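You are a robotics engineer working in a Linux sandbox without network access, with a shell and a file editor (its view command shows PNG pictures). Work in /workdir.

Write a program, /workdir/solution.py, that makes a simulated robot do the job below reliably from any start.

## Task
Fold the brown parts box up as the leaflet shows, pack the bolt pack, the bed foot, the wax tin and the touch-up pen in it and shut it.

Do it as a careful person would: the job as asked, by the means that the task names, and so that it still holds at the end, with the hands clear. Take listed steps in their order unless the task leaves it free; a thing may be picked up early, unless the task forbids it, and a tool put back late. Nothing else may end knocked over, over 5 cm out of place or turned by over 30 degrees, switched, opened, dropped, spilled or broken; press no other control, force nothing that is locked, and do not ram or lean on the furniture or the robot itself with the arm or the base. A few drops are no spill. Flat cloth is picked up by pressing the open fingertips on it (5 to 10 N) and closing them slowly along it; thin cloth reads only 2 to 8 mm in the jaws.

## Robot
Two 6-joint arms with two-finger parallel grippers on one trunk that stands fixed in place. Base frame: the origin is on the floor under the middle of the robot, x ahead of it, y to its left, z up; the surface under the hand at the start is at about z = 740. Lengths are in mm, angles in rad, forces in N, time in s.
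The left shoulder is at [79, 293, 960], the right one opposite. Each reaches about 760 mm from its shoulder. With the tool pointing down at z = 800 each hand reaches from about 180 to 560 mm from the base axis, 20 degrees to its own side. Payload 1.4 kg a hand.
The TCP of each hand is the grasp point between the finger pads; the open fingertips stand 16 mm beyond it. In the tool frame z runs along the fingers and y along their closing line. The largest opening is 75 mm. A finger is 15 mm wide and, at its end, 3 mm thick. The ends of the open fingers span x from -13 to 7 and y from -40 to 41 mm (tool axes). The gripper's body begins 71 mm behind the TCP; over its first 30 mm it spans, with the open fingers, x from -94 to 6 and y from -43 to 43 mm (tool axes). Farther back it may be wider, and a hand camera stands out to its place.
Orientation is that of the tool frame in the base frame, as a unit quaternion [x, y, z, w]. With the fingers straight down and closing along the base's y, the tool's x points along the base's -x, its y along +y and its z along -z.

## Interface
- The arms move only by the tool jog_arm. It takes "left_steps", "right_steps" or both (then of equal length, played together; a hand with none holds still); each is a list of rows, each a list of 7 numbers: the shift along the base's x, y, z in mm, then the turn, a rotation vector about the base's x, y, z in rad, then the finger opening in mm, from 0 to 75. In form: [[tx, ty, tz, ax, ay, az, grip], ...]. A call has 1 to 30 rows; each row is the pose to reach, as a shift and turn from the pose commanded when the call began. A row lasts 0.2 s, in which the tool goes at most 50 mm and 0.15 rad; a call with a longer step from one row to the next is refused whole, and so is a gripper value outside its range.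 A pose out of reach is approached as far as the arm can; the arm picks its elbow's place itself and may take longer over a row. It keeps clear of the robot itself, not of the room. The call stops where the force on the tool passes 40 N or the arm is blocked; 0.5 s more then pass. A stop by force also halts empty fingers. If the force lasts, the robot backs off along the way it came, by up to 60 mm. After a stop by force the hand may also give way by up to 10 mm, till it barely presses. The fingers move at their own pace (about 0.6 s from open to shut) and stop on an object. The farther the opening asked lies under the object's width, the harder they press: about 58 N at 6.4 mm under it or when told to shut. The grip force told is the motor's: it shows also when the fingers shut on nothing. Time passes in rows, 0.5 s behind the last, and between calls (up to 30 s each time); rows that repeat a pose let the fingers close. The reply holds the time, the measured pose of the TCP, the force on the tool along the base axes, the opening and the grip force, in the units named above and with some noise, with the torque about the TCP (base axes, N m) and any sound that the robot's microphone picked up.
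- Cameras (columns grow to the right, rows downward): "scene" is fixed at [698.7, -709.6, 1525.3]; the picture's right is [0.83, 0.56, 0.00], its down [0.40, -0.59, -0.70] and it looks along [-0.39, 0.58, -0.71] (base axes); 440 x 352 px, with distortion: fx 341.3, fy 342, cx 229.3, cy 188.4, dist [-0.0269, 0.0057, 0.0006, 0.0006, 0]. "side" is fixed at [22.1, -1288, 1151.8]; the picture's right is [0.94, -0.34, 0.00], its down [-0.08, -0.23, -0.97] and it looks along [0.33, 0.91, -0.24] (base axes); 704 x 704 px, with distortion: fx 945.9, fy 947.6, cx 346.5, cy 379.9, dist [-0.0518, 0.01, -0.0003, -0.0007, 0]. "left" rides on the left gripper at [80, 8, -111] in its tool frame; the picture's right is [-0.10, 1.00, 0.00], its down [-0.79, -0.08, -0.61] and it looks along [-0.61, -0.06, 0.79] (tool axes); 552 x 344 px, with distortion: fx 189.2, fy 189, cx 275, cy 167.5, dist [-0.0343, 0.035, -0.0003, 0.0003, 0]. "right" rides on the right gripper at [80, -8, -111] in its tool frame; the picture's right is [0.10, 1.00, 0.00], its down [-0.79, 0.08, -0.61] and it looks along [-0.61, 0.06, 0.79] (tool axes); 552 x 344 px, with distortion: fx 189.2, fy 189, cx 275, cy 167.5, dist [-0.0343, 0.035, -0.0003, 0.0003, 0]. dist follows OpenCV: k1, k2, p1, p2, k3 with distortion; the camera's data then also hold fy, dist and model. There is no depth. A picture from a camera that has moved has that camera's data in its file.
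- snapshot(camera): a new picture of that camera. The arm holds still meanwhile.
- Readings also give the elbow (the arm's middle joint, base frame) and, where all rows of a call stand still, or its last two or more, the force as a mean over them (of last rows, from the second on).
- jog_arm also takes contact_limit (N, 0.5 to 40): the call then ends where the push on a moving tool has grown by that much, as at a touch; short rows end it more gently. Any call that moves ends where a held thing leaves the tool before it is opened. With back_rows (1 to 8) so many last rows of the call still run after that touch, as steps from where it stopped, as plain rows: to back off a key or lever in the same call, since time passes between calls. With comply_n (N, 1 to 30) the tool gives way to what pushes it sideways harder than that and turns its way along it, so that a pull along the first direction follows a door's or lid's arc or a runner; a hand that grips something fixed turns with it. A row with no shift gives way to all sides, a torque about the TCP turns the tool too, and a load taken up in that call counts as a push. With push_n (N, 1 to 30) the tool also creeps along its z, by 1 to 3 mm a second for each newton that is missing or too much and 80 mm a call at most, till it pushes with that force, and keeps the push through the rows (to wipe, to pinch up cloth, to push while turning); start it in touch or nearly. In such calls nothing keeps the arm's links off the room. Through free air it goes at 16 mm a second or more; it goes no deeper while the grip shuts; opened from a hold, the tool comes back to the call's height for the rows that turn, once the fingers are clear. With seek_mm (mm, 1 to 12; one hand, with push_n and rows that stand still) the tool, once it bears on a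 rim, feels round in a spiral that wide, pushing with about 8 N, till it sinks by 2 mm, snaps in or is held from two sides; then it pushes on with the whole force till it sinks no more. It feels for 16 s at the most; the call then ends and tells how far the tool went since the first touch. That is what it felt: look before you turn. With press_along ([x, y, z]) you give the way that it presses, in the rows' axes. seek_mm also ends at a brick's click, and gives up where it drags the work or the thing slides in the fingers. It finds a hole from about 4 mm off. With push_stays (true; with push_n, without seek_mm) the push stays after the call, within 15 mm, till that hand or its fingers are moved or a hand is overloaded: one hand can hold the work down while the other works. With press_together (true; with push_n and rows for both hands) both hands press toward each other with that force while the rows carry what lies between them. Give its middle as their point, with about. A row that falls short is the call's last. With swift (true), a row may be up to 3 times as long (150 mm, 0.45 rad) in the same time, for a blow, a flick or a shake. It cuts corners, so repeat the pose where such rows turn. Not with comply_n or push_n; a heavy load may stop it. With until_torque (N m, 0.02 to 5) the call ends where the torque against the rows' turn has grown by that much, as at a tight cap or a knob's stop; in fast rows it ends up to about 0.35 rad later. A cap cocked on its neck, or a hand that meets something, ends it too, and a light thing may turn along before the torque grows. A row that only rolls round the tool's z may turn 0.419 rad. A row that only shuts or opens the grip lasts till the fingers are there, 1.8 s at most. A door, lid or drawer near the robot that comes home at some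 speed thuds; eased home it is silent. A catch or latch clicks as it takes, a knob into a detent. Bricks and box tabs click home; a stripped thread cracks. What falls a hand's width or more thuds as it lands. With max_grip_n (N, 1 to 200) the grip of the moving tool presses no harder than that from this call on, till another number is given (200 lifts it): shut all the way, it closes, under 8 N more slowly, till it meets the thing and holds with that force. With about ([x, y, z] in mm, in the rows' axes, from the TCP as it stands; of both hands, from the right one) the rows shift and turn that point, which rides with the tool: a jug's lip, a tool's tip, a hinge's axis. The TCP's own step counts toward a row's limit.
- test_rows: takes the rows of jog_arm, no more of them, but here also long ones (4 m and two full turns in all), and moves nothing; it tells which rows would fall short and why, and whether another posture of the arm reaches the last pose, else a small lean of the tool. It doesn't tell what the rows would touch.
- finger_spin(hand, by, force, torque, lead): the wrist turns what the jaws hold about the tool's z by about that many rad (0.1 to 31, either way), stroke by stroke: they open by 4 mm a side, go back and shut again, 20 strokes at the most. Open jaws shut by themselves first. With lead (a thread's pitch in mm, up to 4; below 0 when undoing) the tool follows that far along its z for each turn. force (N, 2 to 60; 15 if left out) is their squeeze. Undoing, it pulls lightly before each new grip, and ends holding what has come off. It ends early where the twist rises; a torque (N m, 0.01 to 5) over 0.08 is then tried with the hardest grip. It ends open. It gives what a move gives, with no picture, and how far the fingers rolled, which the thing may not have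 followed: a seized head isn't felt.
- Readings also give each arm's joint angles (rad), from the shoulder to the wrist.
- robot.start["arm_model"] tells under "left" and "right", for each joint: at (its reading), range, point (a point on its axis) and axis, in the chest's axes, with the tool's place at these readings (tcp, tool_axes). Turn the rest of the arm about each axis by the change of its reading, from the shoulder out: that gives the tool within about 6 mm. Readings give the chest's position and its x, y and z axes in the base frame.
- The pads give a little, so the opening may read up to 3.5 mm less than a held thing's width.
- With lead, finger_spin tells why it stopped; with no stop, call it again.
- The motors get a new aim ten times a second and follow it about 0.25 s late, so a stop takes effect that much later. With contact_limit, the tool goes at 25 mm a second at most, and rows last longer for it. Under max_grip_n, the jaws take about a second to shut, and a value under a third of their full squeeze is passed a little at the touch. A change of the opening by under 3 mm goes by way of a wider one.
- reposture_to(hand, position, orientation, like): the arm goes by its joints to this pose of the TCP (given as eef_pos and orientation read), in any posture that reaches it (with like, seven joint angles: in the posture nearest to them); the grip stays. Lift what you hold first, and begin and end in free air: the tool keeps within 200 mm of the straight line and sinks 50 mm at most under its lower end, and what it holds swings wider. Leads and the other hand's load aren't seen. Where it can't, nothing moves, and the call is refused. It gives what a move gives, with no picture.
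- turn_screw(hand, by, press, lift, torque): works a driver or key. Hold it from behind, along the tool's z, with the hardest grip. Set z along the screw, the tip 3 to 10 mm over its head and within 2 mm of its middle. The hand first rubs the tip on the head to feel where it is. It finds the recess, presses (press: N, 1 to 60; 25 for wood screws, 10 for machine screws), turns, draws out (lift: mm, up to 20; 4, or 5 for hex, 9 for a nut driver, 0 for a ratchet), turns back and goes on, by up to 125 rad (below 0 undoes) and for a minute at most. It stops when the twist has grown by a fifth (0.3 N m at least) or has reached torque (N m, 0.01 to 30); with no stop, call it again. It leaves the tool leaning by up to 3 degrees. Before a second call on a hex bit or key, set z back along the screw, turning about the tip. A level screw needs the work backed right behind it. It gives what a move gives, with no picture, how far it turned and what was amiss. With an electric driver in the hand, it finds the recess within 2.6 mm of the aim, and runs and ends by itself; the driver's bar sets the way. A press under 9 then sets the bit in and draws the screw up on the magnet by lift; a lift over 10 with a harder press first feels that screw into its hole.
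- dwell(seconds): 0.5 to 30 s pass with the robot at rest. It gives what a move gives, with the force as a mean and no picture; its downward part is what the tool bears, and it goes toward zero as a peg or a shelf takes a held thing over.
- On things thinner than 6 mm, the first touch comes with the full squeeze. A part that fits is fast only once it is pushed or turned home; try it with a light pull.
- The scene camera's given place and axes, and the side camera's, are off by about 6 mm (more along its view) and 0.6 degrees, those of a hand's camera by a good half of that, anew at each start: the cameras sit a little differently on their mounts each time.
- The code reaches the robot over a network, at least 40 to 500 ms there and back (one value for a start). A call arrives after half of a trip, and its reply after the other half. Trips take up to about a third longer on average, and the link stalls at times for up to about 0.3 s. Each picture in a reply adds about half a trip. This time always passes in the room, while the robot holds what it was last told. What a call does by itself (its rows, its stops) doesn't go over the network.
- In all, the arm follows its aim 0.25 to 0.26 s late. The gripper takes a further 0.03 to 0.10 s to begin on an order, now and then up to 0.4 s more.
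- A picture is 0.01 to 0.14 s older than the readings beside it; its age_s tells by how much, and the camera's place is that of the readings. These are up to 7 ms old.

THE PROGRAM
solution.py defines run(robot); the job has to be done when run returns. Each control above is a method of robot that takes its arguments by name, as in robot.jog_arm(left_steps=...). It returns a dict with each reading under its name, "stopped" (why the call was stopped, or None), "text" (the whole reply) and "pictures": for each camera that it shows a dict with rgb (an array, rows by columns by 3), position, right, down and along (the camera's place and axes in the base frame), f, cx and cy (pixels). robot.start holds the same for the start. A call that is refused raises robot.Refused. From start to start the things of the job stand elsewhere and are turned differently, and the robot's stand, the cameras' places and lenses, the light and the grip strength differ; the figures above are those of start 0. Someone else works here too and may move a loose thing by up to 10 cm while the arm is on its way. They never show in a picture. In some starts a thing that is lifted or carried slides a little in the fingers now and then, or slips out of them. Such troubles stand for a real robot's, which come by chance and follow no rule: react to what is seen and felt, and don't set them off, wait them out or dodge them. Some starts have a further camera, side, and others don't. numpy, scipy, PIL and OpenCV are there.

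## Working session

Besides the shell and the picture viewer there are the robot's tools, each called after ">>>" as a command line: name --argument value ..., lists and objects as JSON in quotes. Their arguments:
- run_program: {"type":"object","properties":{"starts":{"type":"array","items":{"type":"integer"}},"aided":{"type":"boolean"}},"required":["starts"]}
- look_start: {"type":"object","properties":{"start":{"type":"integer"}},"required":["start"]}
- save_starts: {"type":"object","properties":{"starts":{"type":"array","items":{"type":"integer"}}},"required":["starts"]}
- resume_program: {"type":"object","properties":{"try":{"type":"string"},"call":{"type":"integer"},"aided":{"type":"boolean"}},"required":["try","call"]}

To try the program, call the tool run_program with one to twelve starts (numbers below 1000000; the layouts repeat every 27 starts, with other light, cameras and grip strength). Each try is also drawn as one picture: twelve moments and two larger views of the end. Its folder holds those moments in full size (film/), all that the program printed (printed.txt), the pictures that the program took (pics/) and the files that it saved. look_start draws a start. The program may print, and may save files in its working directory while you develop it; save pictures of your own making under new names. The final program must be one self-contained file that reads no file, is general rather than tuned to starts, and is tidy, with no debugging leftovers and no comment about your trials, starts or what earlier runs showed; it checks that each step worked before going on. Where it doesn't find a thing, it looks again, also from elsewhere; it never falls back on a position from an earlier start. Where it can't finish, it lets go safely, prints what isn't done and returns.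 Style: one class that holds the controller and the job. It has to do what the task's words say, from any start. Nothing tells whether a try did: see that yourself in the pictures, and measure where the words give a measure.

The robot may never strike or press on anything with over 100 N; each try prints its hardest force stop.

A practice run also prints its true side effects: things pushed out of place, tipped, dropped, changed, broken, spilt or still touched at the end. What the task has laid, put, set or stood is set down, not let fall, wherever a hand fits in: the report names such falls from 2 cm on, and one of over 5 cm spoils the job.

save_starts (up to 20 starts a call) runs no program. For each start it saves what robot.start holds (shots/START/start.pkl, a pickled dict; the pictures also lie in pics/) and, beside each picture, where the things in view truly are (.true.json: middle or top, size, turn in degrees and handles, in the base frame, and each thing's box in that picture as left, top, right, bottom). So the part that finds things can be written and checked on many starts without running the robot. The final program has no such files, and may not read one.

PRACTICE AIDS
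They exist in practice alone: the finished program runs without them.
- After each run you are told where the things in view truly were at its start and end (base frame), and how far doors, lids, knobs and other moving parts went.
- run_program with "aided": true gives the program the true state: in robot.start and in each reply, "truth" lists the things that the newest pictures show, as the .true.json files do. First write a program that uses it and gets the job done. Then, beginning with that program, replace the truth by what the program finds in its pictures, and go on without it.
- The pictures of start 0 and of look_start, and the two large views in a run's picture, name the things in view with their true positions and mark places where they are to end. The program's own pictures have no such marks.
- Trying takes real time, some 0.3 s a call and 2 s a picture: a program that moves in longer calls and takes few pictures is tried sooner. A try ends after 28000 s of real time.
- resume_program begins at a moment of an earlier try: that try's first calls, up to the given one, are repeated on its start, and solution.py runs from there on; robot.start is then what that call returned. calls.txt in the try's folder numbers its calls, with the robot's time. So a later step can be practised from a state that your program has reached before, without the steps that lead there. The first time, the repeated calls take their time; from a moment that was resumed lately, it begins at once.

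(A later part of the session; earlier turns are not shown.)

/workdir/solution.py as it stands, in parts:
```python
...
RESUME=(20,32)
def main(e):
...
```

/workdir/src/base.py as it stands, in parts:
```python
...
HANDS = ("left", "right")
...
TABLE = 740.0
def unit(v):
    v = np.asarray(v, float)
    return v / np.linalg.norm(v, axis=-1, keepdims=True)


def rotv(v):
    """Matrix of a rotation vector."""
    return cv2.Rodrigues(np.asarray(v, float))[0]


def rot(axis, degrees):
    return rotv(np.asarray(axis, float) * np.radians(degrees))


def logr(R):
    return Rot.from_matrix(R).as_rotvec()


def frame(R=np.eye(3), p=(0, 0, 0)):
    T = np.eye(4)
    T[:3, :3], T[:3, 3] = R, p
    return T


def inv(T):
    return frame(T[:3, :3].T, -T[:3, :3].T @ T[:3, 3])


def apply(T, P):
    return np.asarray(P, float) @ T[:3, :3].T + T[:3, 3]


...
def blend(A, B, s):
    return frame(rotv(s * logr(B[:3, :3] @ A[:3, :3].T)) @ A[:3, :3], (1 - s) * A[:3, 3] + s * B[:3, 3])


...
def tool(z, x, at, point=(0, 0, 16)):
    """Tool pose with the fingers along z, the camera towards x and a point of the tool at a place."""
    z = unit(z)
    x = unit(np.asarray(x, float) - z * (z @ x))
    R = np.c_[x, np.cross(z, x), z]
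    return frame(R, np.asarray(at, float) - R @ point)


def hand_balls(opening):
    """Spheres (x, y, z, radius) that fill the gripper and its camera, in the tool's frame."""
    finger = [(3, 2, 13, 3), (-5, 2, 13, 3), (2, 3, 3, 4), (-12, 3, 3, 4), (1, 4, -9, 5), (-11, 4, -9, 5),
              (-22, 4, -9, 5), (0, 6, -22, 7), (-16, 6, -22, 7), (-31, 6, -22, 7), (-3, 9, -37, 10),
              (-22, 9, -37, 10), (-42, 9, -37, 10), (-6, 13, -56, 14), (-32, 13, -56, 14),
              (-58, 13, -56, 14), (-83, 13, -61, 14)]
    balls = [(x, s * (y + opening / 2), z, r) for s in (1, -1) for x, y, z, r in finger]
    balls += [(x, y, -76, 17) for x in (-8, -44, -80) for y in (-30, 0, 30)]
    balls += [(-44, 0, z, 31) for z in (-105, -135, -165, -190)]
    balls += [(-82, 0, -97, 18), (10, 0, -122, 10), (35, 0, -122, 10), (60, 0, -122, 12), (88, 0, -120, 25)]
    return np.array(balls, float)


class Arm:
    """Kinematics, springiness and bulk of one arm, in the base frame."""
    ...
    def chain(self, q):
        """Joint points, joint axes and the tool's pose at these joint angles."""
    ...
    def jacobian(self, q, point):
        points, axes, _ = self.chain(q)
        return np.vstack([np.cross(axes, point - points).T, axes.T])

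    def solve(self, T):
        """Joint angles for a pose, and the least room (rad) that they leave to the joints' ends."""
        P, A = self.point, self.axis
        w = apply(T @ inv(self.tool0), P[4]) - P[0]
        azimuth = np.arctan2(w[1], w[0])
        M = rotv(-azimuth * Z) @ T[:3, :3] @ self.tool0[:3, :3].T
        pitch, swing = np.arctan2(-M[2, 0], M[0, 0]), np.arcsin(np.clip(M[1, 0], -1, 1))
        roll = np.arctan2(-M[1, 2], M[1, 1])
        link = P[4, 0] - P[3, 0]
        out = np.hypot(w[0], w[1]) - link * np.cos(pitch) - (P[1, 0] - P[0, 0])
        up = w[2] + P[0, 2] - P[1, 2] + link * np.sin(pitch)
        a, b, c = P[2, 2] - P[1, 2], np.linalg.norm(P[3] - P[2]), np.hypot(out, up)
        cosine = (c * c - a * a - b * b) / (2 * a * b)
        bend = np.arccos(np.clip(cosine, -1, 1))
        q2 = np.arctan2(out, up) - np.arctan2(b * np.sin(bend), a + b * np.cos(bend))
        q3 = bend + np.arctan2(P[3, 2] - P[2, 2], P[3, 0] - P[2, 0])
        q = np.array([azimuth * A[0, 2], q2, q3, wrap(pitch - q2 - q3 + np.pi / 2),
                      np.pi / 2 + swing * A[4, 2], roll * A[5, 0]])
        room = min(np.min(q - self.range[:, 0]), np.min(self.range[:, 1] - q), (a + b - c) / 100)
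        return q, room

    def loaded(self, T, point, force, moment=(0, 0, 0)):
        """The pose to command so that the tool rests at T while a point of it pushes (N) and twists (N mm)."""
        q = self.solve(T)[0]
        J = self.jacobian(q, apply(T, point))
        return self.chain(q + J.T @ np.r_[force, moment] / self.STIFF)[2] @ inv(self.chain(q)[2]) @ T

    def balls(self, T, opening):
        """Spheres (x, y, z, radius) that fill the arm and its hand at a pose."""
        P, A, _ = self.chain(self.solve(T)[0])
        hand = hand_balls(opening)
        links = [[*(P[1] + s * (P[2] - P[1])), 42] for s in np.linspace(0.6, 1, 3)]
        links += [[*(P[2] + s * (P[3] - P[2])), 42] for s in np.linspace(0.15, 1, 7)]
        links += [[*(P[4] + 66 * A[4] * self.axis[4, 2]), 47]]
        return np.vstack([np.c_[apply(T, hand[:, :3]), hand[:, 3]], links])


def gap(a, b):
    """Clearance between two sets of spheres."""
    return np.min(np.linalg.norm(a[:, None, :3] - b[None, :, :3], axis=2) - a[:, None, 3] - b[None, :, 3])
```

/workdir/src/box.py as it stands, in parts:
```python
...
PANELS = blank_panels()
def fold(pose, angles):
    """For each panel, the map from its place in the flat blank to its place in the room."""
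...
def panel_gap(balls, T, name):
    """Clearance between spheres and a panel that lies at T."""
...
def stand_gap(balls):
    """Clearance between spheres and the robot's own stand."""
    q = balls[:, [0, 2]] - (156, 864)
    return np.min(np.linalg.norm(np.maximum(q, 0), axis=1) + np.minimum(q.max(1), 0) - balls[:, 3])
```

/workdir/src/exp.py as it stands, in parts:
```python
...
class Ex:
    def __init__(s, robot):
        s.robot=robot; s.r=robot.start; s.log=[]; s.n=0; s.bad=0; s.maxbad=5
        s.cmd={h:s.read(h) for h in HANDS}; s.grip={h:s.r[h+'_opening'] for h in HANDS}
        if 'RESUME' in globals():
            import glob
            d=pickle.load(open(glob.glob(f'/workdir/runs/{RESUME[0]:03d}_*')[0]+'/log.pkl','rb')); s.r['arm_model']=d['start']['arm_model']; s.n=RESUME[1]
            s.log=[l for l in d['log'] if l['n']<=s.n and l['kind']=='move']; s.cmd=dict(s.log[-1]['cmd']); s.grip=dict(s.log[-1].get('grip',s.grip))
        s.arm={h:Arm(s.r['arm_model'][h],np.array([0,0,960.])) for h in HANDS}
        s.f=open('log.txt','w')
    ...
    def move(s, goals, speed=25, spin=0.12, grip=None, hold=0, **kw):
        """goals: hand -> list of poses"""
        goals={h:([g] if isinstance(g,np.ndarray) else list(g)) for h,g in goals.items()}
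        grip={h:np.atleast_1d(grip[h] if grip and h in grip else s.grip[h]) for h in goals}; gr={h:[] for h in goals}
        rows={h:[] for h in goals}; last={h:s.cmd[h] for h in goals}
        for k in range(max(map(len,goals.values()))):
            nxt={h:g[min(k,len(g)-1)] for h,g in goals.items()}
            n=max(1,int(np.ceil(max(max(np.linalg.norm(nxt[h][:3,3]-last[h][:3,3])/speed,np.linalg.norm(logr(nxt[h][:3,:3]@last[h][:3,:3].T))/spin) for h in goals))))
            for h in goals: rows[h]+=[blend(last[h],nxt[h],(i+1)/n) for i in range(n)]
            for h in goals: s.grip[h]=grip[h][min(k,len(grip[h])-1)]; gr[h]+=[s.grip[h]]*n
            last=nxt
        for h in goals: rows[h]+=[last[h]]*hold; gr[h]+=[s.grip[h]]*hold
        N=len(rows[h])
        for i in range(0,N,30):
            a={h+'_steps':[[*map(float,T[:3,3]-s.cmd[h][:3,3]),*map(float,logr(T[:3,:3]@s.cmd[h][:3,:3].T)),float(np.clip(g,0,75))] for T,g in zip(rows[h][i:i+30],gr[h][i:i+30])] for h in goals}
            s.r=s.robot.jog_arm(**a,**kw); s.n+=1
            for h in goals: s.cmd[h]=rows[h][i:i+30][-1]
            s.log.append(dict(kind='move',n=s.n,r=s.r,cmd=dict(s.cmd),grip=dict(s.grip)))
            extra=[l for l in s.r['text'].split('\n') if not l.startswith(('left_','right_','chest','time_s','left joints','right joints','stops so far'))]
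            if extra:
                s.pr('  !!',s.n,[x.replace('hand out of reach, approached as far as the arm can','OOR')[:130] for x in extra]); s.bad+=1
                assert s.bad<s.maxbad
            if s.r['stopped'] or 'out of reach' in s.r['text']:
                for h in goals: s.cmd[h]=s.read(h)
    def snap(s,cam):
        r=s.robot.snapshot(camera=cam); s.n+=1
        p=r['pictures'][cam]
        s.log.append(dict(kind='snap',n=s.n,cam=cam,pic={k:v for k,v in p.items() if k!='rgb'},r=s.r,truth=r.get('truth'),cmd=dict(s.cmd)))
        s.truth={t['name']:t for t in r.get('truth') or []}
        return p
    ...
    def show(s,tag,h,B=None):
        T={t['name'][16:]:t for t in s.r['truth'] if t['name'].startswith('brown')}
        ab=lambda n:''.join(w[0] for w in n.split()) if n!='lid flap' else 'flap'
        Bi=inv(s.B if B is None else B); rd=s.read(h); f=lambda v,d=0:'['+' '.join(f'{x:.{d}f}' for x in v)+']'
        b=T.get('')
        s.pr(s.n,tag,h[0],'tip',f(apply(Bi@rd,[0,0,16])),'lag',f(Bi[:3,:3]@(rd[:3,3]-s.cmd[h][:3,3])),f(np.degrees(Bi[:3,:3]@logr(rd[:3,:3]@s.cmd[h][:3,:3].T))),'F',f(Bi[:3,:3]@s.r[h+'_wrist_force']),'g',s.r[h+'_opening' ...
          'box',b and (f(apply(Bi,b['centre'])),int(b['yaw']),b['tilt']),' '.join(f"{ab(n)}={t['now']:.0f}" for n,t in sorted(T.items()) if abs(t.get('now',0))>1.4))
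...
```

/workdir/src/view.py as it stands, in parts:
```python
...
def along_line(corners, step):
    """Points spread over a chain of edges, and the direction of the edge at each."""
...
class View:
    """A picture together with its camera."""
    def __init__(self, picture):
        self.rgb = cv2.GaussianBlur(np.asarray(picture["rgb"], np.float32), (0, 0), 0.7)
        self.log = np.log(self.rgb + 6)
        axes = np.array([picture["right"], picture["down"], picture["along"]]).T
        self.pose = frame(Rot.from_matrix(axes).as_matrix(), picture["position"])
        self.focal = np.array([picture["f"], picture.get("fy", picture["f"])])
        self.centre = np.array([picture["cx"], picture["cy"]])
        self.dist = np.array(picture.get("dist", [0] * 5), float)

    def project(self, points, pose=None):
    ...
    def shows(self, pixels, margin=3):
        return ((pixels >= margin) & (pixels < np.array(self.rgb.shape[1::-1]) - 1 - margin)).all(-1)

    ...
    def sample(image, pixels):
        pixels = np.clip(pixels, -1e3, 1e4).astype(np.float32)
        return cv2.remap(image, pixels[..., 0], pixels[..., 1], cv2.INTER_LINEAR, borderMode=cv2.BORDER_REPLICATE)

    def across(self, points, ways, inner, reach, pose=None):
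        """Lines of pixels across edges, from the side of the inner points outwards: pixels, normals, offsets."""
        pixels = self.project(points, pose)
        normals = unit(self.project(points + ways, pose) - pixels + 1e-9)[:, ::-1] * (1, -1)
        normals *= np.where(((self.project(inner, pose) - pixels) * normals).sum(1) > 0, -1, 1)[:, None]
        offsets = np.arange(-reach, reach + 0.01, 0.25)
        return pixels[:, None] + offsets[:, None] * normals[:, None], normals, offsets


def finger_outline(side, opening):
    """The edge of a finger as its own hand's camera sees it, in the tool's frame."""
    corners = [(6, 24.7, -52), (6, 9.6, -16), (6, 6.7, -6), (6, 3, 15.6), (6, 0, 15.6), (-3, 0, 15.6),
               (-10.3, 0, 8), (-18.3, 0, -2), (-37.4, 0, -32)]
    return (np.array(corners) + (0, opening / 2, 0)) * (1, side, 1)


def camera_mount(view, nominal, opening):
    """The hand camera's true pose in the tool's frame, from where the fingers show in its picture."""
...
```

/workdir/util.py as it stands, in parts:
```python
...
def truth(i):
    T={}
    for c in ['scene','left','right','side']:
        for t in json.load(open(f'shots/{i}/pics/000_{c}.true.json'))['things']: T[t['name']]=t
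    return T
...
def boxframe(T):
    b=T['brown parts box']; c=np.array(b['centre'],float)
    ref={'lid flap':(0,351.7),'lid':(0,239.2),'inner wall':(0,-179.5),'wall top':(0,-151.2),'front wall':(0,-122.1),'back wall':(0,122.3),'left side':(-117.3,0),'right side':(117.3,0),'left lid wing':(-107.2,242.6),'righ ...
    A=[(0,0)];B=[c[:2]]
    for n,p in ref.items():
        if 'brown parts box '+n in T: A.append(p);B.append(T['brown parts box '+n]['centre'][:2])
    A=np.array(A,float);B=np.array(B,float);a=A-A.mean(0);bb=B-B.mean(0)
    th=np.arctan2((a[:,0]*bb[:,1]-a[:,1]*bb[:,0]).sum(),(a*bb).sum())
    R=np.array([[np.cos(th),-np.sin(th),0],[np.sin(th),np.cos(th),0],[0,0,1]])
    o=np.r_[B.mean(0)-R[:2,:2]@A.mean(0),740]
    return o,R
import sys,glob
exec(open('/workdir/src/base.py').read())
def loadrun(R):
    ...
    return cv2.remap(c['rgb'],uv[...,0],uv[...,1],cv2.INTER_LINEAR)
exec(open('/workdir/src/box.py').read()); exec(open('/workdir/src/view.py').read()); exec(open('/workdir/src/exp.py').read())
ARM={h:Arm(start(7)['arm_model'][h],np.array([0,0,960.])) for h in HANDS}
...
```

```bash
cd /workdir && python3 - <<'EOF'
s=open('src/base.py').read()
s=s.replace('''def hand_balls(''','''def proper(T):
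    """The same tool pose with right-handed axes; the gripper is its own mirror image."""
    return T if np.linalg.det(T) > 0 else T * (1, -1, 1, 1)


def shifted(T, by):
    return frame(p=by) @ T


def twisted(T, twist):
    """T shifted (mm) and turned (degrees) about its own origin, along the base's axes."""
    return frame(rotv(np.radians(twist[3:6])) @ T[:3, :3], T[:3, 3] + twist[:3])


def twist_to(A, B):
    return np.r_[B[:3, 3] - A[:3, 3], np.degrees(logr(B[:3, :3] @ A[:3, :3].T))]


def hand_balls(''')
s=s.replace("        P, A = self.point, self.axis\n","        P, A, T = self.point, self.axis, proper(T)\n")
s=s.replace("        hand = hand_balls(opening)\n","        hand = hand_balls(opening)\n")
s=s.replace('''    def balls(self, T, opening):''','''    def flaws(self, T):
        """The twist of the tool for one spread of each flaw: joint zeros, sag, the arm's seat, the tool's seat."""
        T = proper(T)
        q = self.solve(T)[0]
        P, A, _ = self.chain(q)
        J = self.jacobian(q, T[:3, 3]) * np.repeat([np.pi / 180, 1], 3)[:, None]
        sag = [np.cross(A[j], (P[j + 1:5] - P[j]).sum(0))[2] / 1000 for j in (1, 2, 3)]
        seat = np.kron(np.diag([1.5, 0.3]), T[:3, :3])
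        return np.c_[J * (1.2, 1.2, 1.2, 2.5, 2.5, 2.5), J[:, 1:4] * sag, 4 * np.eye(6, 3), seat]

    def balls(self, T, opening):''')
open('src/base.py','w').write(s)
EOF
cat >> src/box.py <<'EOF'


def panel_hits(T, name, origin, targets):
    """Where, as a share of the way to each target, the rays from an origin pass through a panel; inf if they miss."""
    o, p = apply(inv(T), origin), apply(inv(T), targets)
    share = (1.5 - o[2]) / (p[:, 2] - o[2] + 1e-9)
    a = PANELS[name][3]
    edge, d = np.roll(a, -1, 0) - a, (o[:2] + share[:, None] * (p[:, :2] - o[:2]))[:, None] - a
    inside = (edge[:, 0] * d[..., 1] >= edge[:, 1] * d[..., 0]).all(1)
    return np.where(inside & (share > 0), share, np.inf)


def rim_points():
    """Points along the edges of all panels: the panel, the place, the edge's direction, whether it is a cut edge."""
    rims = []
    for index, (name, (parent, _, _, outline)) in enumerate(PANELS.items()):
        points, ways = along_line(np.c_[np.vstack([outline, outline[:1]]), np.full(len(outline) + 1, 1.5)], 9)
        beyond = points + 0.5 * np.cross(ways, Z)
        joins = {other: np.isfinite(panel_hits(np.eye(4), other, 1e5 * Z, beyond)) for other in PANELS}
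        cut = ~np.any(list(joins.values()), 0)
        keep = ~joins[parent] if parent else np.ones(len(points), bool)
        rims.append((np.full(keep.sum(), index), points[keep], ways[keep], cut[keep]))
    return [np.concatenate(part) for part in zip(*rims)]


RIM_PANEL, RIM, RIM_WAY, RIM_CUT = rim_points()
RIM_OUT = np.cross(RIM_WAY, Z)


def placed(maps, panel, points):
    """Points of the flat blank, each on its panel (by number), in the room."""
    T = np.array([maps[name] for name in PANELS])[panel]
    return np.einsum("nij,nj->ni", T[:, :3, :3], points) + T[:, :3, 3]


def card_edges(view, camera, maps, reach):
    """Look for the edges of the card near where a guess puts them, up to reach (mm) away.

    Gives the number of each point of RIM that is in sight, its place on the blank, the pixel where it was found,
    the edge's normal in the picture and a weight, which is zero where nothing was found.
    """
    eye = camera[:3, 3]
    middle = placed(maps, RIM_PANEL, RIM)
    way = placed(maps, RIM_PANEL, RIM + RIM_WAY) - middle
    out = placed(maps, RIM_PANEL, RIM + RIM_OUT) - middle
    up = placed(maps, RIM_PANEL, RIM + Z) - middle
    pixel = np.linalg.norm(middle - eye, axis=1, keepdims=True) / view.focal[0]
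    aside = unit(np.cross(way, middle - eye))
    aside *= np.where((aside * out).sum(1, keepdims=True) < 0, -1, 1)
    face = np.where((aside * up).sum(1, keepdims=True) < 0, -1.5, 1.5)
    corner = middle + face * up

    def first_hit(targets, skip_own):
        return np.min([np.where(skip_own & (RIM_PANEL == i), np.inf, panel_hits(maps[name], name, eye, targets))
                       for i, name in enumerate(PANELS)], 0)
    outer = np.minimum(first_hit(corner + (2 * pixel + 1) * aside, False),
                       first_hit(corner + (3 * pixel + 4) * aside, False))
    seen = (first_hit(middle - out, True) > 0.995) & (outer > 0.96)
    rim = np.isinf(outer)
    seen &= rim | (abs((aside * out).sum(1)) > 0.2)
    flat = RIM + np.where(rim[:, None], face, 0) * Z
    points = np.where(rim[:, None], corner, middle)
    pixels = view.project(points, camera)
    seen &= view.shows(pixels, 5) & (view.sample(view.hidden, pixels[None])[0] == 0)
    index = np.flatnonzero(seen)
    if not len(index):
        return index, flat[index], pixels[index], pixels[index], np.zeros(0)
    span = np.clip(reach[index, None] / pixel[index], 2, 26)
    lines, normals, offsets = view.across(points[index], way[index], (points - aside)[index], span.max() + 2, camera)
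    sideways = 1.5 * normals[:, None, ::-1] * (1, -1)
    profile = np.mean([view.sample(view.traits, lines + k * sideways) for k in (-1, 0, 1)], 0)
    before, at, after = profile[:, :-12], profile[:, 6:-6], profile[:, 12:]
    lines, offsets = lines[:, 6:-6], offsets[6:-6]
    browner = (before - after)[..., 0] / 0.12
    valley = (np.minimum(before, after) - at)[..., 1]
    shade = (abs(before - after)[..., 1] / 0.06 + np.maximum(valley, 0) / 0.02) * (browner < 2)
    score = np.where(rim[index, None], browner, shade) * (abs(offsets) <= span) * (view.sample(view.hidden, lines) == 0)
    best = (score / (1 + (offsets / span) ** 2)).argmax(1)
    rows = np.arange(len(index))
    found = (score[rows, best] > 1) & (abs(offsets[best]) < span[:, 0] - 0.2)
    return index, flat[index], lines[rows, best], normals, found * np.where(rim[index], 1, 0.5)
EOF
python3 - <<'EOF'
s=open('/workdir/src/view.py').read()
s=s.replace("        self.log = np.log(self.rgb + 6)\n","""        self.log = np.log(self.rgb + 6)
        warmth = self.log[..., 0] - self.log[..., 2]
        self.traits = np.dstack([np.clip(np.minimum(warmth, 2 - warmth), 0, 0.8), self.log.mean(2)])
        self.hidden = np.zeros(warmth.shape, np.uint8)
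        self.camera = self.tool = None
""")
s=s.replace('''    def across(''','''    def hide_balls(self, balls):
        depth = apply(inv(self.pose), balls[:, :3])[:, 2]
        balls, depth = balls[depth > 40], depth[depth > 40]
        for pixel, radius in zip(self.project(balls[:, :3]), self.focal[0] * (balls[:, 3] + 8) / depth + 3):
            if abs(pixel).max() < 2000:
                cv2.circle(self.hidden, tuple(int(c) for c in pixel), int(radius), 255, -1)

    def hide_fingers(self, mount, opening):
        mask = np.zeros_like(self.hidden)
        body = [(7, y, z) for y in (-58, 58) for z in (-62, -100)] + [(-60, y, -110) for y in (-60, 60)]
        cv2.fillConvexPoly(mask, cv2.convexHull(self.project(np.array(body), mount).astype(np.int32)), 255)
        for side in (1, -1):
            root = (np.array([(-40, 0, -70), (6, 26, -72), (6, 28, -57)]) + (0, opening / 2, 0)) * (1, side, 1)
            outline = self.project(np.vstack([finger_outline(side, opening), root]), mount)
            cv2.fillPoly(mask, [outline.round().astype(np.int32)], 255)
        self.hidden |= cv2.dilate(mask, np.ones((9, 9), np.uint8))

    def across(''')
open('/workdir/src/view.py','w').write(s)
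EOF
cat > src/core.py <<'EOF'


class Failed(Exception):
    """A step did not work."""


class Job:
    """The controller and the job."""
    FLAWS = {"left": slice(0, 18), "right": slice(18, 36), "scene": slice(36, 42), "side": slice(42, 48)}

    def __init__(self, robot):
        self.robot, self.reply = robot, robot.start
        self.arm = {h: Arm(robot.start["arm_model"][h], np.array([0, 0, 960.0])) for h in HANDS}
        self.aim = {h: self.read(h) for h in HANDS}
        self.grip = {h: self.opening(h) for h in HANDS}
        self.fixed = [camera for camera in ("scene", "side") if camera in robot.start["pictures"]]
        self.flaws, self.flaws_known = np.zeros(48), np.eye(48)
        self.mount = {}
        for h in HANDS:
            view = View(robot.start["pictures"][h])
            self.mount[h] = camera_mount(view, inv(self.read(h)) @ view.pose, self.opening(h))
        self.box, self.angles = None, dict.fromkeys(PANELS, 0.0)
        self.items = {}

    # Readings

    def read(self, h):
        return frame(Rot.from_quat(self.reply[h + "_orientation"]).as_matrix(), self.reply[h + "_eef_pos"])

    def opening(self, h):
        return self.reply[h + "_opening"]

    def corrected(self, h, T, sign=1):
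        """The true pose that goes with a reading, or with sign -1 the reading that goes with a true pose."""
        return twisted(proper(T), sign * self.arm[h].flaws(T) @ self.flaws[self.FLAWS[h]])

    def at(self, h):
        return self.corrected(h, self.read(h))

    def maps(self, box=None, **angles):
        return fold(self.box if box is None else box, {**self.angles, **angles})

    # Seeing

    def look(self, *cameras):
        views = []
        for camera in cameras:
            view = View(self.robot.snapshot(camera=camera)["pictures"][camera])
            view.camera = camera
            if camera in HANDS:
                view.tool = self.read(camera)
                view.flaws = self.arm[camera].flaws(view.tool)
            else:
                view.tool = view.pose
                view.flaws = np.kron(np.eye(2), view.pose[:3, :3]) * (5, 5, 10, 0.5, 0.5, 0.5)
            view.pose = self.camera_pose(view, self.flaws)
            for h in HANDS:
                if h == camera:
                    view.hide_fingers(self.mount[h], self.opening(h))
                else:
                    view.hide_balls(self.arm[h].balls(self.at(h), self.opening(h)))
            views.append(view)
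        return views

    def camera_pose(self, view, flaws, play=0):
        pose = twisted(view.tool, view.flaws @ flaws[self.FLAWS[view.camera]] + play)
        return pose @ self.mount.get(view.camera, np.eye(4))

    def fit(self, views, shift=8, turn=3, lift=0, learn=False, **loose):
        """Fit the box to pictures; the arguments tell how far its place and each crease's angle may be off.

        Gives, for each panel, how many of its edge points were in sight and how many of them were found.
        """
        names, box, angles = list(loose), self.box, dict(self.angles)
        spread = np.r_[shift, shift, lift + 0.3, lift / 3 + 0.1, lift / 2 + 0.1, turn, list(loose.values())]
        own = 48 + len(spread)
        play = [np.repeat([0.8, 0.15], 3) * (1 if view.camera in HANDS else 0.1) for view in views]
        prior = np.eye(own + 6 * len(views))
        prior[:48, :48] = self.flaws_known
        x = np.zeros(len(prior))

        def state(x):
            step = x[48:own] * spread
            return twisted(box, step[:6]), {**angles, **{n: angles[n] + d for n, d in zip(names, step[6:])}}

        def camera(x, i):
            return self.camera_pose(views[i], self.flaws + x[:48], x[own + 6 * i:own + 6 * i + 6] * play[i])
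        steps = 0.01 * np.eye(len(x))
        start = placed(fold(box, angles), RIM_PANEL, RIM)
        doubt = np.sqrt(sum((((placed(fold(*state(steps[k])), RIM_PANEL, RIM) - start) * 100) ** 2).sum(1)
                            for k in range(48, own)) + (100 if learn else 9))
        for share in (2, 1.5, 1.1, 0.8, 0.5, 0.3, 0.2, 0.1, 0.1):
            maps = fold(*state(x))
            varied = {k: fold(*state(x + steps[k])) for k in range(48, own)}
            rows, misses, weights, scales, panels = [], [], [], [], []
            for i, view in enumerate(views):
                pose = camera(x, i)
                index, flat, found, normals, weight = card_edges(view, pose, maps, np.maximum(share * doubt, 3))
                points = placed(maps, RIM_PANEL[index], flat)
                pixels = view.project(points, pose)
                J = np.zeros((len(index), len(x)))
                for k, other in varied.items():
                    J[:, k] = ((view.project(placed(other, RIM_PANEL[index], flat), pose) - pixels) * normals).sum(1)
                for k in [*range(48)[self.FLAWS[view.camera]], *range(own + 6 * i, own + 6 * i + 6)]:
                    J[:, k] = ((view.project(points, camera(x + steps[k], i)) - pixels) * normals).sum(1)
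                pixel = np.linalg.norm(points - pose[:3, 3], axis=1) / view.focal[0]
                noise = np.hypot(0.7, 0.6 / pixel)
                rows.append(100 * J / noise[:, None])
                misses.append(((found - pixels) * normals).sum(1) / noise)
                scales.append(np.maximum(share * doubt[index] / pixel / noise / 5, 0.8))
                weights.append(weight)
                panels.append(RIM_PANEL[index])
            J, miss, weight, scale, panel = map(np.concatenate, (rows, misses, weights, scales, panels))
            step = np.zeros(len(x))
            for widen in (4, 2, 1, 1, 1):
                trust = weight ** 2 / (1 + ((miss - J @ step) / (widen * scale)) ** 2) ** 2 / scale
                known = prior + J.T @ (trust[:, None] * J)
                step = np.linalg.solve(known, J.T @ (trust * miss) - prior @ x)
            x += step
        self.box, self.angles = state(x)
        for i, view in enumerate(views):
            view.pose = camera(x, i)
        if learn:
            self.flaws, self.flaws_known = self.flaws + x[:48], np.linalg.inv(np.linalg.inv(known)[:48, :48])
        good = (weight > 0) & (abs(miss - J @ step) < 2)
        return {name: (int((panel == i).sum()), int(good[panel == i].sum())) for i, name in enumerate(PANELS)}

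    # Moving

    def move(self, paths, grip=None, speed=20, spin=0.1, hold=0):
        """Lead each hand through its list of true poses, all lists in step. Gives whether nothing stopped them."""
        paths = {h: [self.corrected(h, T, -1) for T in np.reshape(path, (-1, 4, 4))] or [self.aim[h]]
                 for h, path in paths.items()}
        grips = {h: np.atleast_1d((grip or {}).get(h, self.grip[h])) for h in paths}
        rows, last = [], {h: self.aim[h] for h in paths}
        for k in range(max(map(len, paths.values()))):
            goal = {h: path[min(k, len(path) - 1)] for h, path in paths.items()}
            self.grip.update({h: float(grips[h][min(k, len(grips[h]) - 1)]) for h in paths})
            ways = [np.linalg.norm(twist_to(last[h], goal[h]).reshape(2, 3), axis=1) for h in paths]
            count = int(np.max(np.array(ways) / (speed, np.degrees(spin)))) + 1
            rows += [{h: (blend(last[h], goal[h], (i + 1) / count), self.grip[h]) for h in paths} for i in range(count)]
            last = goal
        rows += rows[-1:] * hold
        self.heard = ""
        for i in range(0, len(rows), 30):
            batch = rows[i:i + 30]
            self.reply = self.robot.jog_arm(**{h + "_steps": [self.row(h, *row[h]) for row in batch] for h in paths})
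            self.heard += self.reply["text"]
            for h in paths:
                short = self.reply["stopped"] or h + " hand out of reach" in self.reply["text"]
                self.aim[h] = self.read(h) if short else batch[-1][h][0]
            if self.reply["stopped"] or "out of reach" in self.reply["text"]:
                return False
        return True

    def row(self, h, T, grip):
        twist = twist_to(self.aim[h], T)
        return [*map(float, twist[:3]), *map(float, np.radians(twist[3:])), grip]

    def fingers(self, h, opening):
        self.move({h: []}, {h: opening})
        return self.opening(h)

    def settle(self, h, goal, within=1.5, tries=3):
        """Work the friction's lag out of a hand that is in free air."""
        for _ in range(tries):
            miss = twist_to(self.at(h), proper(goal))
            if np.linalg.norm(miss[:3]) < within or np.linalg.norm(miss[:3]) > 15:
                break
            self.move({h: twisted(self.corrected(h, self.aim[h]), 0.8 * miss)}, speed=3)

    def room(self, h, T, opening, maps, other):
        """How much more clearance than it needs a hand's arm has at a pose."""
        reach = self.arm[h].solve(T)[1]
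        if reach < 0.02:
            return 1000 * (reach - 0.02)
        balls = self.arm[h].balls(T, opening)
        rooms = [stand_gap(balls) - 8, np.min(balls[:, 2] - balls[:, 3]) - TABLE - 10, gap(balls, other) - 30]
        rooms += [gap(balls, np.array([[*place[:2], TABLE, 50]])) for place in self.items.values()]
        if maps:
            near = balls[np.linalg.norm(balls[:, :3] - self.box[:3, 3], axis=1) < 450]
            rooms += [panel_gap(near, maps[name], name).min() - 12 for name in PANELS if len(near)]
        return min(rooms)

    def travel(self, h, goal, opening=None):
        """Take a hand through free air to a pose, by a way that is clear of everything known."""
        arm, o = self.arm[h], other_hand(h)
        opening = self.grip[h] if opening is None else opening
        other = np.vstack([self.arm[o].balls(T, self.opening(o)) for T in (self.at(o), self.aim[o])])
        maps, wide = None if self.box is None else self.maps(), max(opening, self.opening(h))
        ends = [self.corrected(h, self.aim[h]), proper(goal)]
        first, last = (arm.solve(T)[0] for T in ends)
        slack = [min(0, self.room(h, T, wide, maps, other)) - 1 for T in ends]

        def poses(vias):
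            stops = [first, *vias, last]
            return [arm.chain(a + (b - a) * s)[2] for a, b in zip(stops, stops[1:])
                    for s in np.linspace(0, 1, int(abs(b - a).max() / 0.06) + 2)[1:]]

        def clear(path):
            for T in path[len(path) // 2::4] + path:
                allowed = min([0] + [s for s, end in zip(slack, ends) if np.linalg.norm(twist_to(T, end)) < 35])
                if self.room(h, T, wide, maps, other) < allowed:
                    return False
            return True

        def ways():
            yield []
            chance = np.random.default_rng(0)
            for size in np.linspace(30, 200, 250):
                vias = []
                for share in sorted(chance.choice([0, 0.3, 0.5, 0.7, 1], chance.integers(1, 4), replace=False)):
                    T = arm.chain(first + share * (last - first))[2]
                    wander = chance.normal(size=6) * size * (0.4, 0.4, 0.3, 0.1, 0.1, 0.1)
                    vias.append(arm.solve(twisted(shifted(T, size * (0.6 * Z - 0.3 * T[:3, 2])), wander)))
                if all(reach > 0.05 for _, reach in vias):
                    yield [q for q, _ in vias]
        for vias in ways():
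            path = poses(vias)
            if clear(path):
                if not self.move({h: path[:-1] + [goal]}, {h: opening}, speed=45, spin=0.14):
                    raise Failed(f"the {h} hand was stopped on its way")
                return
        raise Failed(f"the {h} hand found no clear way")
EOF
cat >> src/base.py <<'EOF'


def other_hand(h):
    return HANDS[h == "left"]
EOF
cat > src/dev.py <<'EOF'

import pickle, glob, time, traceback
np.set_printoptions(suppress=True,precision=1,linewidth=200,legacy='1.25')
NAMES={'front wall':'front','wall top':'top','inner wall':'inner','back wall':'back','lid':'lid','lid flap':'flap'}
for _w,_m in (('left','-'),('right','+')): NAMES.update({_w+' side':'side'+_m,_w+' front ear':'front ear'+_m,_w+' back ear':'back ear'+_m,_w+' lid wing':'wing'+_m})
def ab(n): return n.replace('front ear','fe').replace('back ear','be').replace('side','s').replace('wing','w')
def fmt(v,d=0): return ','.join(f'{x:.{d}f}' for x in np.ravel(v))
class Spy:
    def __init__(s,robot):
        s.r=robot; s.start=robot.start; s.Refused=robot.Refused; s.n=0; s.log=[]; s.truth={}; s.age={}; s.f=open('log.txt','w'); s.note(robot.start); s.moved=0; s.bad=0
    def pr(s,*a): print(*a,file=s.f); s.f.flush()
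    def note(s,r):
        for t in r.get('truth') or []: s.truth[t['name']]=t; s.age[t['name']]=s.n
    def __getattr__(s,name):
        def call(**kw):
            r=getattr(s.r,name)(**kw); s.n+=1; s.note(r)
            if name=='jog_arm':
                s.moved=s.n
                extra=[l for l in r['text'].split('\n') if not l.startswith(('left_','right_','chest','time_s','left joints','right joints','stops so far'))]
                if extra: s.pr('  !!',s.n,[x.replace('hand out of reach, approached as far as the arm can','OOR')[:130] for x in extra])
            s.log.append(dict(n=s.n,name=name,kw=kw,r={k:v for k,v in r.items() if k!='pictures'}))
            return r
        return call
class Dev(Job):
    def pr(s,*a): s.robot.pr(*a)
    def tparts(s):
        flip=s.box is not None and np.linalg.det(s.box)<0; o={}
        for n,t in s.robot.truth.items():
            if n[16:] in NAMES and s.robot.age[n]>=s.robot.moved:
                k=NAMES[n[16:]]; o[k.translate(str.maketrans('+-','-+')) if flip else k]=t
        return o
    def tang(s): return {k:t['now'] for k,t in s.tparts().items()}
    def tbox(s):
        b=s.robot.truth['brown parts box']; P=s.tparts(); flip=s.box is not None and np.linalg.det(s.box)<0
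        a=[(0,0,1.5)];w=[b['centre']]
        for k,t in P.items():
            if PANELS[k][0]=='base':
                u=np.cross(PANELS[k][2],Z)*(-1 if flip else 1)
                for d in (-60,60): a.append(PANELS[k][1]+d*u); w.append(np.array(t['pivot'])+d*np.array(t['axis']))
        S=np.diag([-1. if flip else 1,1,1])
        if len(a)<3: return frame(rot(Z,b['yaw'])@S,[*b['centre'][:2],740])
        a=np.array(a)@S;w=np.array(w);R=Rot.align_vectors(w-w.mean(0),a-a.mean(0))[0].as_matrix()
        return frame(R@S,w.mean(0)-R@a.mean(0))
    def st(s,tag,h=None,pt=(0,0,16)):
        o=f'{s.robot.n} {tag}'
        if h: o+=f' {h[0]} tip {fmt(apply(inv(s.box)@s.at(h),pt))} lag {fmt(twist_to(s.read(h),s.aim[h]))} g {s.opening(h)}/{s.reply[h+"_grip_force"]:.0f}'
        if s.robot.truth:
            o+=f' | dB {fmt(twist_to(s.box,s.tbox()))} '+' '.join(f'{ab(k)}={v:.0f}' for k,v in sorted(s.tang().items()) if abs(v-s.shown.get(k,0))>1.4 and not s.shown.update({k:v}))
        s.pr(o)
    shown={}; pics=[]
    def look(s,*cams):
        V=[]
        for c in cams: V+=super().look(c); V[-1].n=s.robot.n
        return V
    def snap(s,*cams):
        for v in s.look(*cams): s.draw(v,False)
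    def draw(s,v,model=True):
        im=v.rgb.astype(np.uint8).copy()
        if model:
            maps=s.maps(); i,flat,found,n,w=card_edges(v,v.pose,maps,np.full(len(RIM),3.))
            for u,ww in zip(v.project(placed(maps,RIM_PANEL[i],flat)),w): cv2.circle(im,tuple(u.round().astype(int).tolist()),1 if v.camera in HANDS else 0,(0,255,0) if ww>.7 else (0,0,255) if ww else (255,0,0),-1)
        if v.camera not in HANDS and s.box is not None:
            c=v.project(apply(s.box,[0,40,30])); k=np.linalg.norm(v.pose[:3,3]-s.box[:3,3])/v.focal[0]/1.0
            im=cv2.warpAffine(im,np.array([[k,0,276-k*c[0]],[0,k,172-k*c[1]]]),(552,344),flags=cv2.INTER_CUBIC)
        cv2.imwrite(f'ov_{v.n:04d}.jpg',cv2.putText(im,f'{v.n} {v.camera}',(5,20),0,.6,(255,0,0),2)[...,::-1],[1,93])
    def fit(s,views,**kw):
        b0,a0=s.box,dict(s.angles); t=time.time()
        pickle.dump(dict(state=s.state(),kw=kw,views=[{**{k:x for k,x in v.__dict__.items() if k not in('log','traits')},'rgb':v.rgb.round().astype(np.uint8)} for v in views],tang=s.tang(),tbox=s.tbox() if s.robot.truth else None),open(f'fit_{s.robot.n:04d}.pkl','wb')) if SAVEFIT else 0
        r=super().fit(views,**kw); T=s.tang()
        o=f'{s.robot.n} fit {sum(x[1] for x in r.values())}/{sum(x[0] for x in r.values())} box {fmt(s.box[:3,3])},{np.degrees(np.arctan2(s.box[1,0],s.box[0,0])):.0f} moved {fmt(twist_to(b0,s.box)[[0,1,5]])}'
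        if s.robot.truth: o+=f' err {fmt(twist_to(s.box,s.tbox()))}'
        s.pr(o,*[f'{ab(k)}={s.angles[k]:.0f}'+(f'({T[k]:.0f})' if k in T else '') for k in kw if k in PANELS])
        for v in views: s.draw(v)
        return r
    def state(s): return {k:v for k,v in s.__dict__.items() if k!='robot'}
    def mark(s,tag=''):
        pickle.dump(s.state(),open(f'mark_{s.robot.moved}.pkl','wb')); s.pr(f'== {tag} MARK {s.robot.moved} t={s.reply["time_s"]:.0f}')
    def cheat(s):
        s.box=s.tbox(); s.angles.update(s.tang())
SAVEFIT=True
def run(robot):
    spy=Spy(robot)
    if 'RESUME' in globals():
        j=Dev.__new__(Dev); j.__dict__.update(pickle.load(open(glob.glob(f'/workdir/runs/{RESUME[0]:03d}_*')[0]+f'/mark_{RESUME[1]}.pkl','rb'))); j.robot=spy; spy.n=spy.moved=RESUME[1]; spy.note(robot.start)
    else: j=Dev(spy)
    try: main(j)
    except Exception: spy.pr(traceback.format_exc()[-700:])
    pickle.dump(spy.log,open('log.pkl','wb'))
EOF
cat > mk.sh <<'EOF'
#!/bin/bash
cd /workdir; cat src/base.py src/view.py src/box.py src/core.py $(ls src/s?_*.py 2>/dev/null) src/dev.py "$@" > solution.py; python3 -m py_compile solution.py
EOF
cat > last.sh <<'EOF'
#!/bin/bash
cd /workdir; R=$(ls -d runs/* | sort -V | tail -1); [ -n "$1" ] && R=$(ls -d runs/$(printf %03d $1)_*); echo $R; cut -c1-230 $R/log.txt | tail -${TAIL:-70}; ./pics.sh $R
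EOF
cat > pics.sh <<'EOF'
#!/bin/bash
# pics.sh RUN [call numbers...] : sheet of overlay pictures
cd /workdir; python3 - "$@" <<'EOP'
import sys,glob,cv2,numpy as np
R=sys.argv[1]; R=glob.glob(f'runs/{int(R):03d}_*')[0] if R.isdigit() else R
F=[f'{R}/ov_{int(n):04d}.jpg' for n in sys.argv[2:]] or sorted(glob.glob(R+'/ov_*.jpg'))[-9:]
if F:
    ims=[cv2.resize(cv2.imread(f),(552,344)) for f in F]; c=3 if len(ims)!=4 else 2; c=min(c,len(ims)); ims+=[ims[0]*0]*(-len(ims)%c)
    cv2.imwrite('v/a.png',np.vstack([np.hstack(ims[r:r+c]) for r in range(0,len(ims),c)]))
EOP
EOF
chmod +x pics.sh; python3 - <<'EOF'
s=open('/workdir/util.py').read()
s=s.replace("exec(open('/workdir/src/box.py').read()); exec(open('/workdir/src/view.py').read()); exec(open('/workdir/src/exp.py').read())","exec(''.join(open(f).read() for f in ['/workdir/src/view.py','/workdir/src/box.py','/workdir/src/core.py']+sorted(glob.glob('/workdir/src/s?_*.py'))+['/workdir/src/dev.py']))")
open('/workdir/util.py','w').write(s)
EOF
```

```text
(no output)
```

```bash
cd /workdir && cat > src/s1_find.py <<'EOF'

    # Finding the blank

    def guess_blank(self, views):
        """Match the flat blank's outline with what is card-coloured on the table."""
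        cell = 5
        grid = np.stack(np.meshgrid(np.arange(0, 950, cell), np.arange(-750, 750, cell), [TABLE], indexing="ij"), -1)
        grid, votes = grid[:, :, 0], 0
        for view in views:
            pixels = view.project(grid)
            seen = view.shows(pixels) & (view.sample(view.hidden, pixels) == 0)
            warmth = view.sample(view.traits, pixels)[..., 0]
            middle = seen & (abs(grid[..., 0] - 500) < 150)
            if middle.sum() > 100:
                votes = votes + seen * np.where(warmth > np.percentile(warmth[middle], 30) + 0.28, 1.0, -1.0)
        best = (-np.inf, None)
        for yaw in range(0, 360, 3):
            shape = np.zeros((165, 165), np.uint8)
            for _, _, _, outline in PANELS.values():
                corners = (outline @ rot(Z, yaw)[:2, :2].T)[:, ::-1] / cell + 82
                cv2.fillConvexPoly(shape, (16 * corners).astype(np.int32), 1, shift=4)
            pattern = 2.0 * shape - cv2.dilate(shape, np.ones((11, 11), np.uint8))
            score = cv2.filter2D(votes, -1, pattern, borderType=cv2.BORDER_CONSTANT)
            if score.max() > best[0]:
                best = score.max(), frame(rot(Z, yaw), grid.reshape(-1, 3)[score.argmax()])
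        self.box = best[1] if best[1][0, 0] > 0 else best[1] * (-1, 1, 1, 1)
EOF
cat > t4.py <<'EOF'
from util import *
class Fake:
    def __init__(s,i): s.start=start(i)
    def snapshot(s,camera): return s.start
for i in range(27):
    j=Job(Fake(i)); t=time.time(); V=j.look('scene','left','right'); j.guess_blank(V); t1=time.time()-t
    o,R=boxframe(truth(i));B=frame(R,o); B=B if B[0,0]>0 else B*(-1,1,1,1)
    e0=twist_to(j.box,B); r=j.fit(V,learn=True); e1=twist_to(j.box,B)
    print(i,fmt(e0[[0,1,5]]),'|',fmt(e1,1),np.sum(list(r.values()),0),round(t1,1),round(time.time()-t-t1,1),end='   ||  ' if i%2==0 else '\n')
EOF
python3 t4.py
```

```text
0 1,-6,-1 | -4.2,0.9,-0.0,-0.0,-0.0,-0.0 [1219 1149] 0.5 0.3   ||  1 6,-17,-2 | 1.6,-6.7,-0.0,-0.0,-0.0,-1.0 [975 951] 0.5 0.2
2 -1,0,-0 | 3.2,-1.3,0.0,0.0,0.0,-0.1 [1198 1156] 0.4 0.2   ||  3 1,-9,-0 | 4.1,-5.7,-0.0,0.0,0.0,0.1 [1048  998] 0.4 0.2
4 14,-4,1 | 0.9,0.0,-0.0,-0.0,0.0,-0.0 [1284 1192] 0.4 0.2   ||  5 -3,-14,1 | 3.8,-3.0,0.0,-0.0,-0.0,-0.6 [982 923] 0.4 0.2
6 6,-16,-0 | -0.5,-5.0,-0.0,-0.0,-0.0,-0.3 [1233 1158] 0.4 0.2   ||  7 0,-0,-0 | -4.2,1.3,0.0,-0.0,-0.0,-0.1 [1052  947] 0.4 0.2
8 -2,-5,-0 | -0.8,1.0,-0.0,-0.0,0.0,-0.7 [1166 1074] 0.4 0.2   ||  9 -7,5,2 | -7.6,2.4,0.0,-0.0,-0.0,0.3 [1089  984] 0.4 0.2
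10 -7,30,1 | -1.4,10.9,0.0,0.0,0.0,0.2 [1035  927] 0.4 0.2   ||  11 12,6,-1 | -2.5,7.8,-0.0,-0.0,-0.1,-0.2 [1033  949] 0.4 0.2
12 6,6,-0 | -6.6,4.3,0.0,-0.0,-0.0,-0.3 [1053 1001] 0.4 0.2   ||  13 2,-6,1 | -2.7,0.5,-0.0,-0.0,-0.0,0.7 [1122 1060] 0.4 0.2
14 9,-3,2 | -5.0,2.1,-0.0,-0.0,0.0,0.2 [1219 1141] 0.5 0.3   ||  15 4,1,2 | -5.4,3.0,-0.0,-0.0,0.0,1.0 [1211 1158] 0.5 0.3
16 14,19,3 | -1.0,4.3,-0.0,0.0,-0.1,-0.7 [1024  942] 0.5 0.3   ||  17 4,10,0 | -1.3,4.8,-0.0,0.0,-0.0,0.0 [1019  912] 0.5 0.3
18 21,12,5 | 6.0,3.3,-0.0,-0.0,-0.0,0.7 [1134 1061] 0.5 0.2   ||  19 -0,-10,1 | 1.1,-3.9,-0.0,-0.0,-0.0,-0.9 [1045  947] 0.5 0.3
20 5,0,1 | -2.5,0.3,-0.0,0.0,0.0,0.3 [1266 1162] 0.5 0.3   ||  21 -4,-6,-1 | -3.1,-3.8,-0.0,-0.0,0.0,-0.7 [1214 1086] 0.5 0.3
22 -6,-10,0 | -6.4,-3.6,0.0,-0.0,-0.0,-0.3 [1155 1082] 0.5 0.3   ||  23 7,2,-1 | -4.2,1.4,-0.0,-0.0,-0.0,0.0 [1082 1005] 0.5 0.3
24 -4,-10,-1 | -4.9,0.1,0.0,-0.1,-0.0,-0.1 [1014  935] 0.5 0.2   ||  25 -12,-7,-3 | -9.3,-6.1,0.0,-0.0,-0.0,-0.7 [993 938] 0.5 0.2
26 9,-4,0 | -0.2,-0.2,0.0,-0.0,-0.0,0.2 [686 614] 0.5 0.2   ||  
```

```bash
cd /workdir && cat >> src/s1_find.py <<'EOF'

    def gaze(self, h, lean, camera, target, distance=170):
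        """A pose to look at a place on the table from; y counts towards the hand's own side."""
        own = (1, 1 if h == "left" else -1, 1)
        return tool(np.multiply([*lean, -1], own), np.multiply([*camera, 0], own),
                    np.multiply([*target, TABLE], own), (-10, 0, distance))

    def rest(self, h):
        self.travel(h, self.gaze(h, (0.15, -0.5), (-1, 1), (400, 130), 250), 75)

    def survey(self):
        """Find the blank, and learn from pictures of it how far the arms and cameras are off."""
        views = self.look(*self.fixed, *HANDS)
        for h in sorted(HANDS, key=lambda h: abs(self.at(h)[1, 3])):
            self.rest(h)
        for h in HANDS:
            for pose in (((0, -0.8), (0, 1), (380, -20)), ((0.6, -0.6), (0.5, 1), (500, 20)),
                         ((0.1, -0.1), (-1, 0.3), (370, 110)), ((0.7, -0.2), (-1, -0.6), (460, 90))):
                self.travel(h, self.gaze(h, *pose))
                views += self.look(h)
            self.rest(h)
        views += self.look(*self.fixed, *HANDS)
        self.guess_blank(views)
        self.fit(views, learn=True)
EOF
cat > x1.py <<'EOF'
def main(j):
    j.survey(); j.mark('survey'); j.pr(j.flaws)
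    h='left'; A=j.arm[h]
    def trial(name,local,g0,g1,f):
        j.pr('---',name)
        j.travel(h,shifted(j.box@local,25*Z),g0); j.fit(j.look(h)); T=j.box@local
        j.move({h:shifted(T,7*Z)},speed=8); j.settle(h,shifted(T,7*Z),1); j.st('above',h)
        Tl=A.loaded(T,[0,0,16],-f*Z); j.move({h:Tl},speed=4); j.st('down',h)
        j.move({h:[Tl]*6},{h:np.linspace(g0,g1,7)[1:]},hold=1); j.st('grip',h); j.snap(h)
        j.move({h:[T,shifted(T,30*Z)]},speed=5,hold=25); j.st('lift',h); j.snap(h)
        j.move({h:T},speed=5); j.fingers(h,g0); j.move({h:shifted(T,30*Z)}); j.fit(j.look(h),shift=15,turn=5)
    trial('notch',tool(-Z,-X,[-113,158,0]),0,30,3)
    trial('slit',tool(-Z,Y,[-118,120,0]),70,36,6)
    trial('corner',tool(-Z,[-1,1,0],[-124,132,0]),70,30,3)
EOF
./mk.sh x1.py
```

```text
(no output)
```

>>> run_program --starts '[0]' --aided true

```text
start 0: the program ran to its end; ended at 57 s after 30 calls; force stops 0; side effects: none; picture: runs/022_start0/film.png
truly, at the start (base frame, mm): brown parts box middle [466.0, -21.0, 741.0], turned 3.0 degrees; bolt pack middle [540.0, -431.0, 751.0], turned -109.0 degrees; brown parts box inside top [466.0, -19.0, 743.0], turned 3.0 degrees; bed foot middle [419.0, -475.0, 751.0], turned 164.0 degrees; wax tin middle [484.0, 426.0, 750.0], turned 46.0 degrees; touch-up pen middle [347.0, 391.0, 749.0], turned 100.0 degrees; brown parts box left front ear middle [354.0, -148.0, 741.0], turned to -0.0 degrees (shut 90.0, open 0.0); brown parts box left lid wing middle [348.0, 217.0, 741.0], turned to 0.0 degrees (shut 90.0, open 0.0); brown parts box left back ear middle [344.0, 96.0, 741.0], turned to 0.0 degrees (shut 90.0, open 0.0); brown parts box lid middle [456.0, 219.0, 741.0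], turned to 0.0 degrees (shut 90.0, open 0.0); brown parts box wall top middle [473.0, -172.0, 741.0], turned to -0.0 degrees (shut 90.0, open 0.0); brown parts box inner wall middle [474.0, -200.0, 741.0], turned to 0.0 degrees (shut 90.0, open 0.0); brown parts box front wall middle [471.0, -143.0, 741.0], turned to -0.0 degrees (shut 90.0, open 0.0); brown parts box back wall middle [461.0, 102.0, 741.0], turned to -0.0 degrees (shut 90.0, open 0.0); brown parts box left side middle [349.0, -26.0, 741.0], turned to 0.0 degrees (shut 90.0, open 0.0); brown parts box lid flap middle [451.0, 331.0, 741.0], turned to 0.0 degrees (shut 90.0, open 0.0)
truly, at the end (base frame, mm): brown parts box middle [466.0, -21.0, 741.0], turned 3.0 degrees; bolt pack middle [540.0, -431.0, 751.0], turned -109.0 degrees; brown parts box inside top [466.0, -19.0, 743.0], turned 3.0 degrees; bed foot middle [419.0, -475.0, 751.0], turned 164.0 degrees; wax tin middle [484.0, 426.0, 750.0], turned 46.0 degrees; touch-up pen middle [347.0, 391.0, 749.0], turned 100.0 degrees; brown parts box left lid wing middle [348.0, 217.0, 741.0], turned to 0.0 degrees (shut 90.0, open 0.0); brown parts box left front ear middle [354.0, -148.0, 741.0], turned to -0.0 degrees (shut 90.0, open 0.0); brown parts box lid middle [456.0, 219.0, 741.0], turned to 0.0 degrees (shut 90.0, open 0.0); brown parts box inner wall middle [474.0, -200.0, 741.0], turned to 0.0 degrees (shut 90.0, open 0.0); brown parts box lid flap middle [451.0, 331.0, 741.0], turned to 0.0 degrees (shut 90.0, open 0.0); brown parts box wall top middle [473.0, -172.0, 741.0], turned to -0.0 degrees (shut 90.0, open 0.0); brown parts box left back ear middle [344.0, 96.0, 741.0], turned to 0.0 degrees (shut 90.0, open 0.0); brown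 parts box front wall middle [471.0, -143.0, 741.0], turned to -0.0 degrees (shut 90.0, open 0.0); brown parts box back wall middle [461.0, 102.0, 741.0], turned to -0.0 degrees (shut 90.0, open 0.0); brown parts box right lid wing middle [562.0, 227.0, 741.0], turned to 0.0 degrees (shut 90.0, open 0.0)
truly, parts that move: brown parts box left front ear turns from 90 (shut) to 0 (open) degrees: -0 at the start, -0 to -0 on the way, -0 at the end; brown parts box left lid wing turns from 90 (shut) to 0 (open) degrees: 0 at the start, 0 to 0 on the way, 0 at the end; brown parts box left back ear turns from 90 (shut) to 0 (open) degrees: 0 at the start, 0 to 0 on the way, 0 at the end; brown parts box lid turns from 90 (shut) to 0 (open) degrees: 0 at the start, 0 to 0 on the way, 0 at the end; brown parts box wall top turns from 90 (shut) to 0 (open) degrees: -0 at the start, -0 to -0 on the way, -0 at the end; brown parts box inner wall turns from 90 (shut) to 0 (open) degrees: 0 at the start, 0 to 0 on the way, 0 at the end; brown parts box front wall turns from 90 (shut) to 0 (open) degrees: -0 at the start, -0 to -0 on the way, -0 at the end; brown parts box back wall turns from 90 (shut) to 0 (open) degrees: -0 at the start, -0 to -0 on the way, -0 at the end
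```

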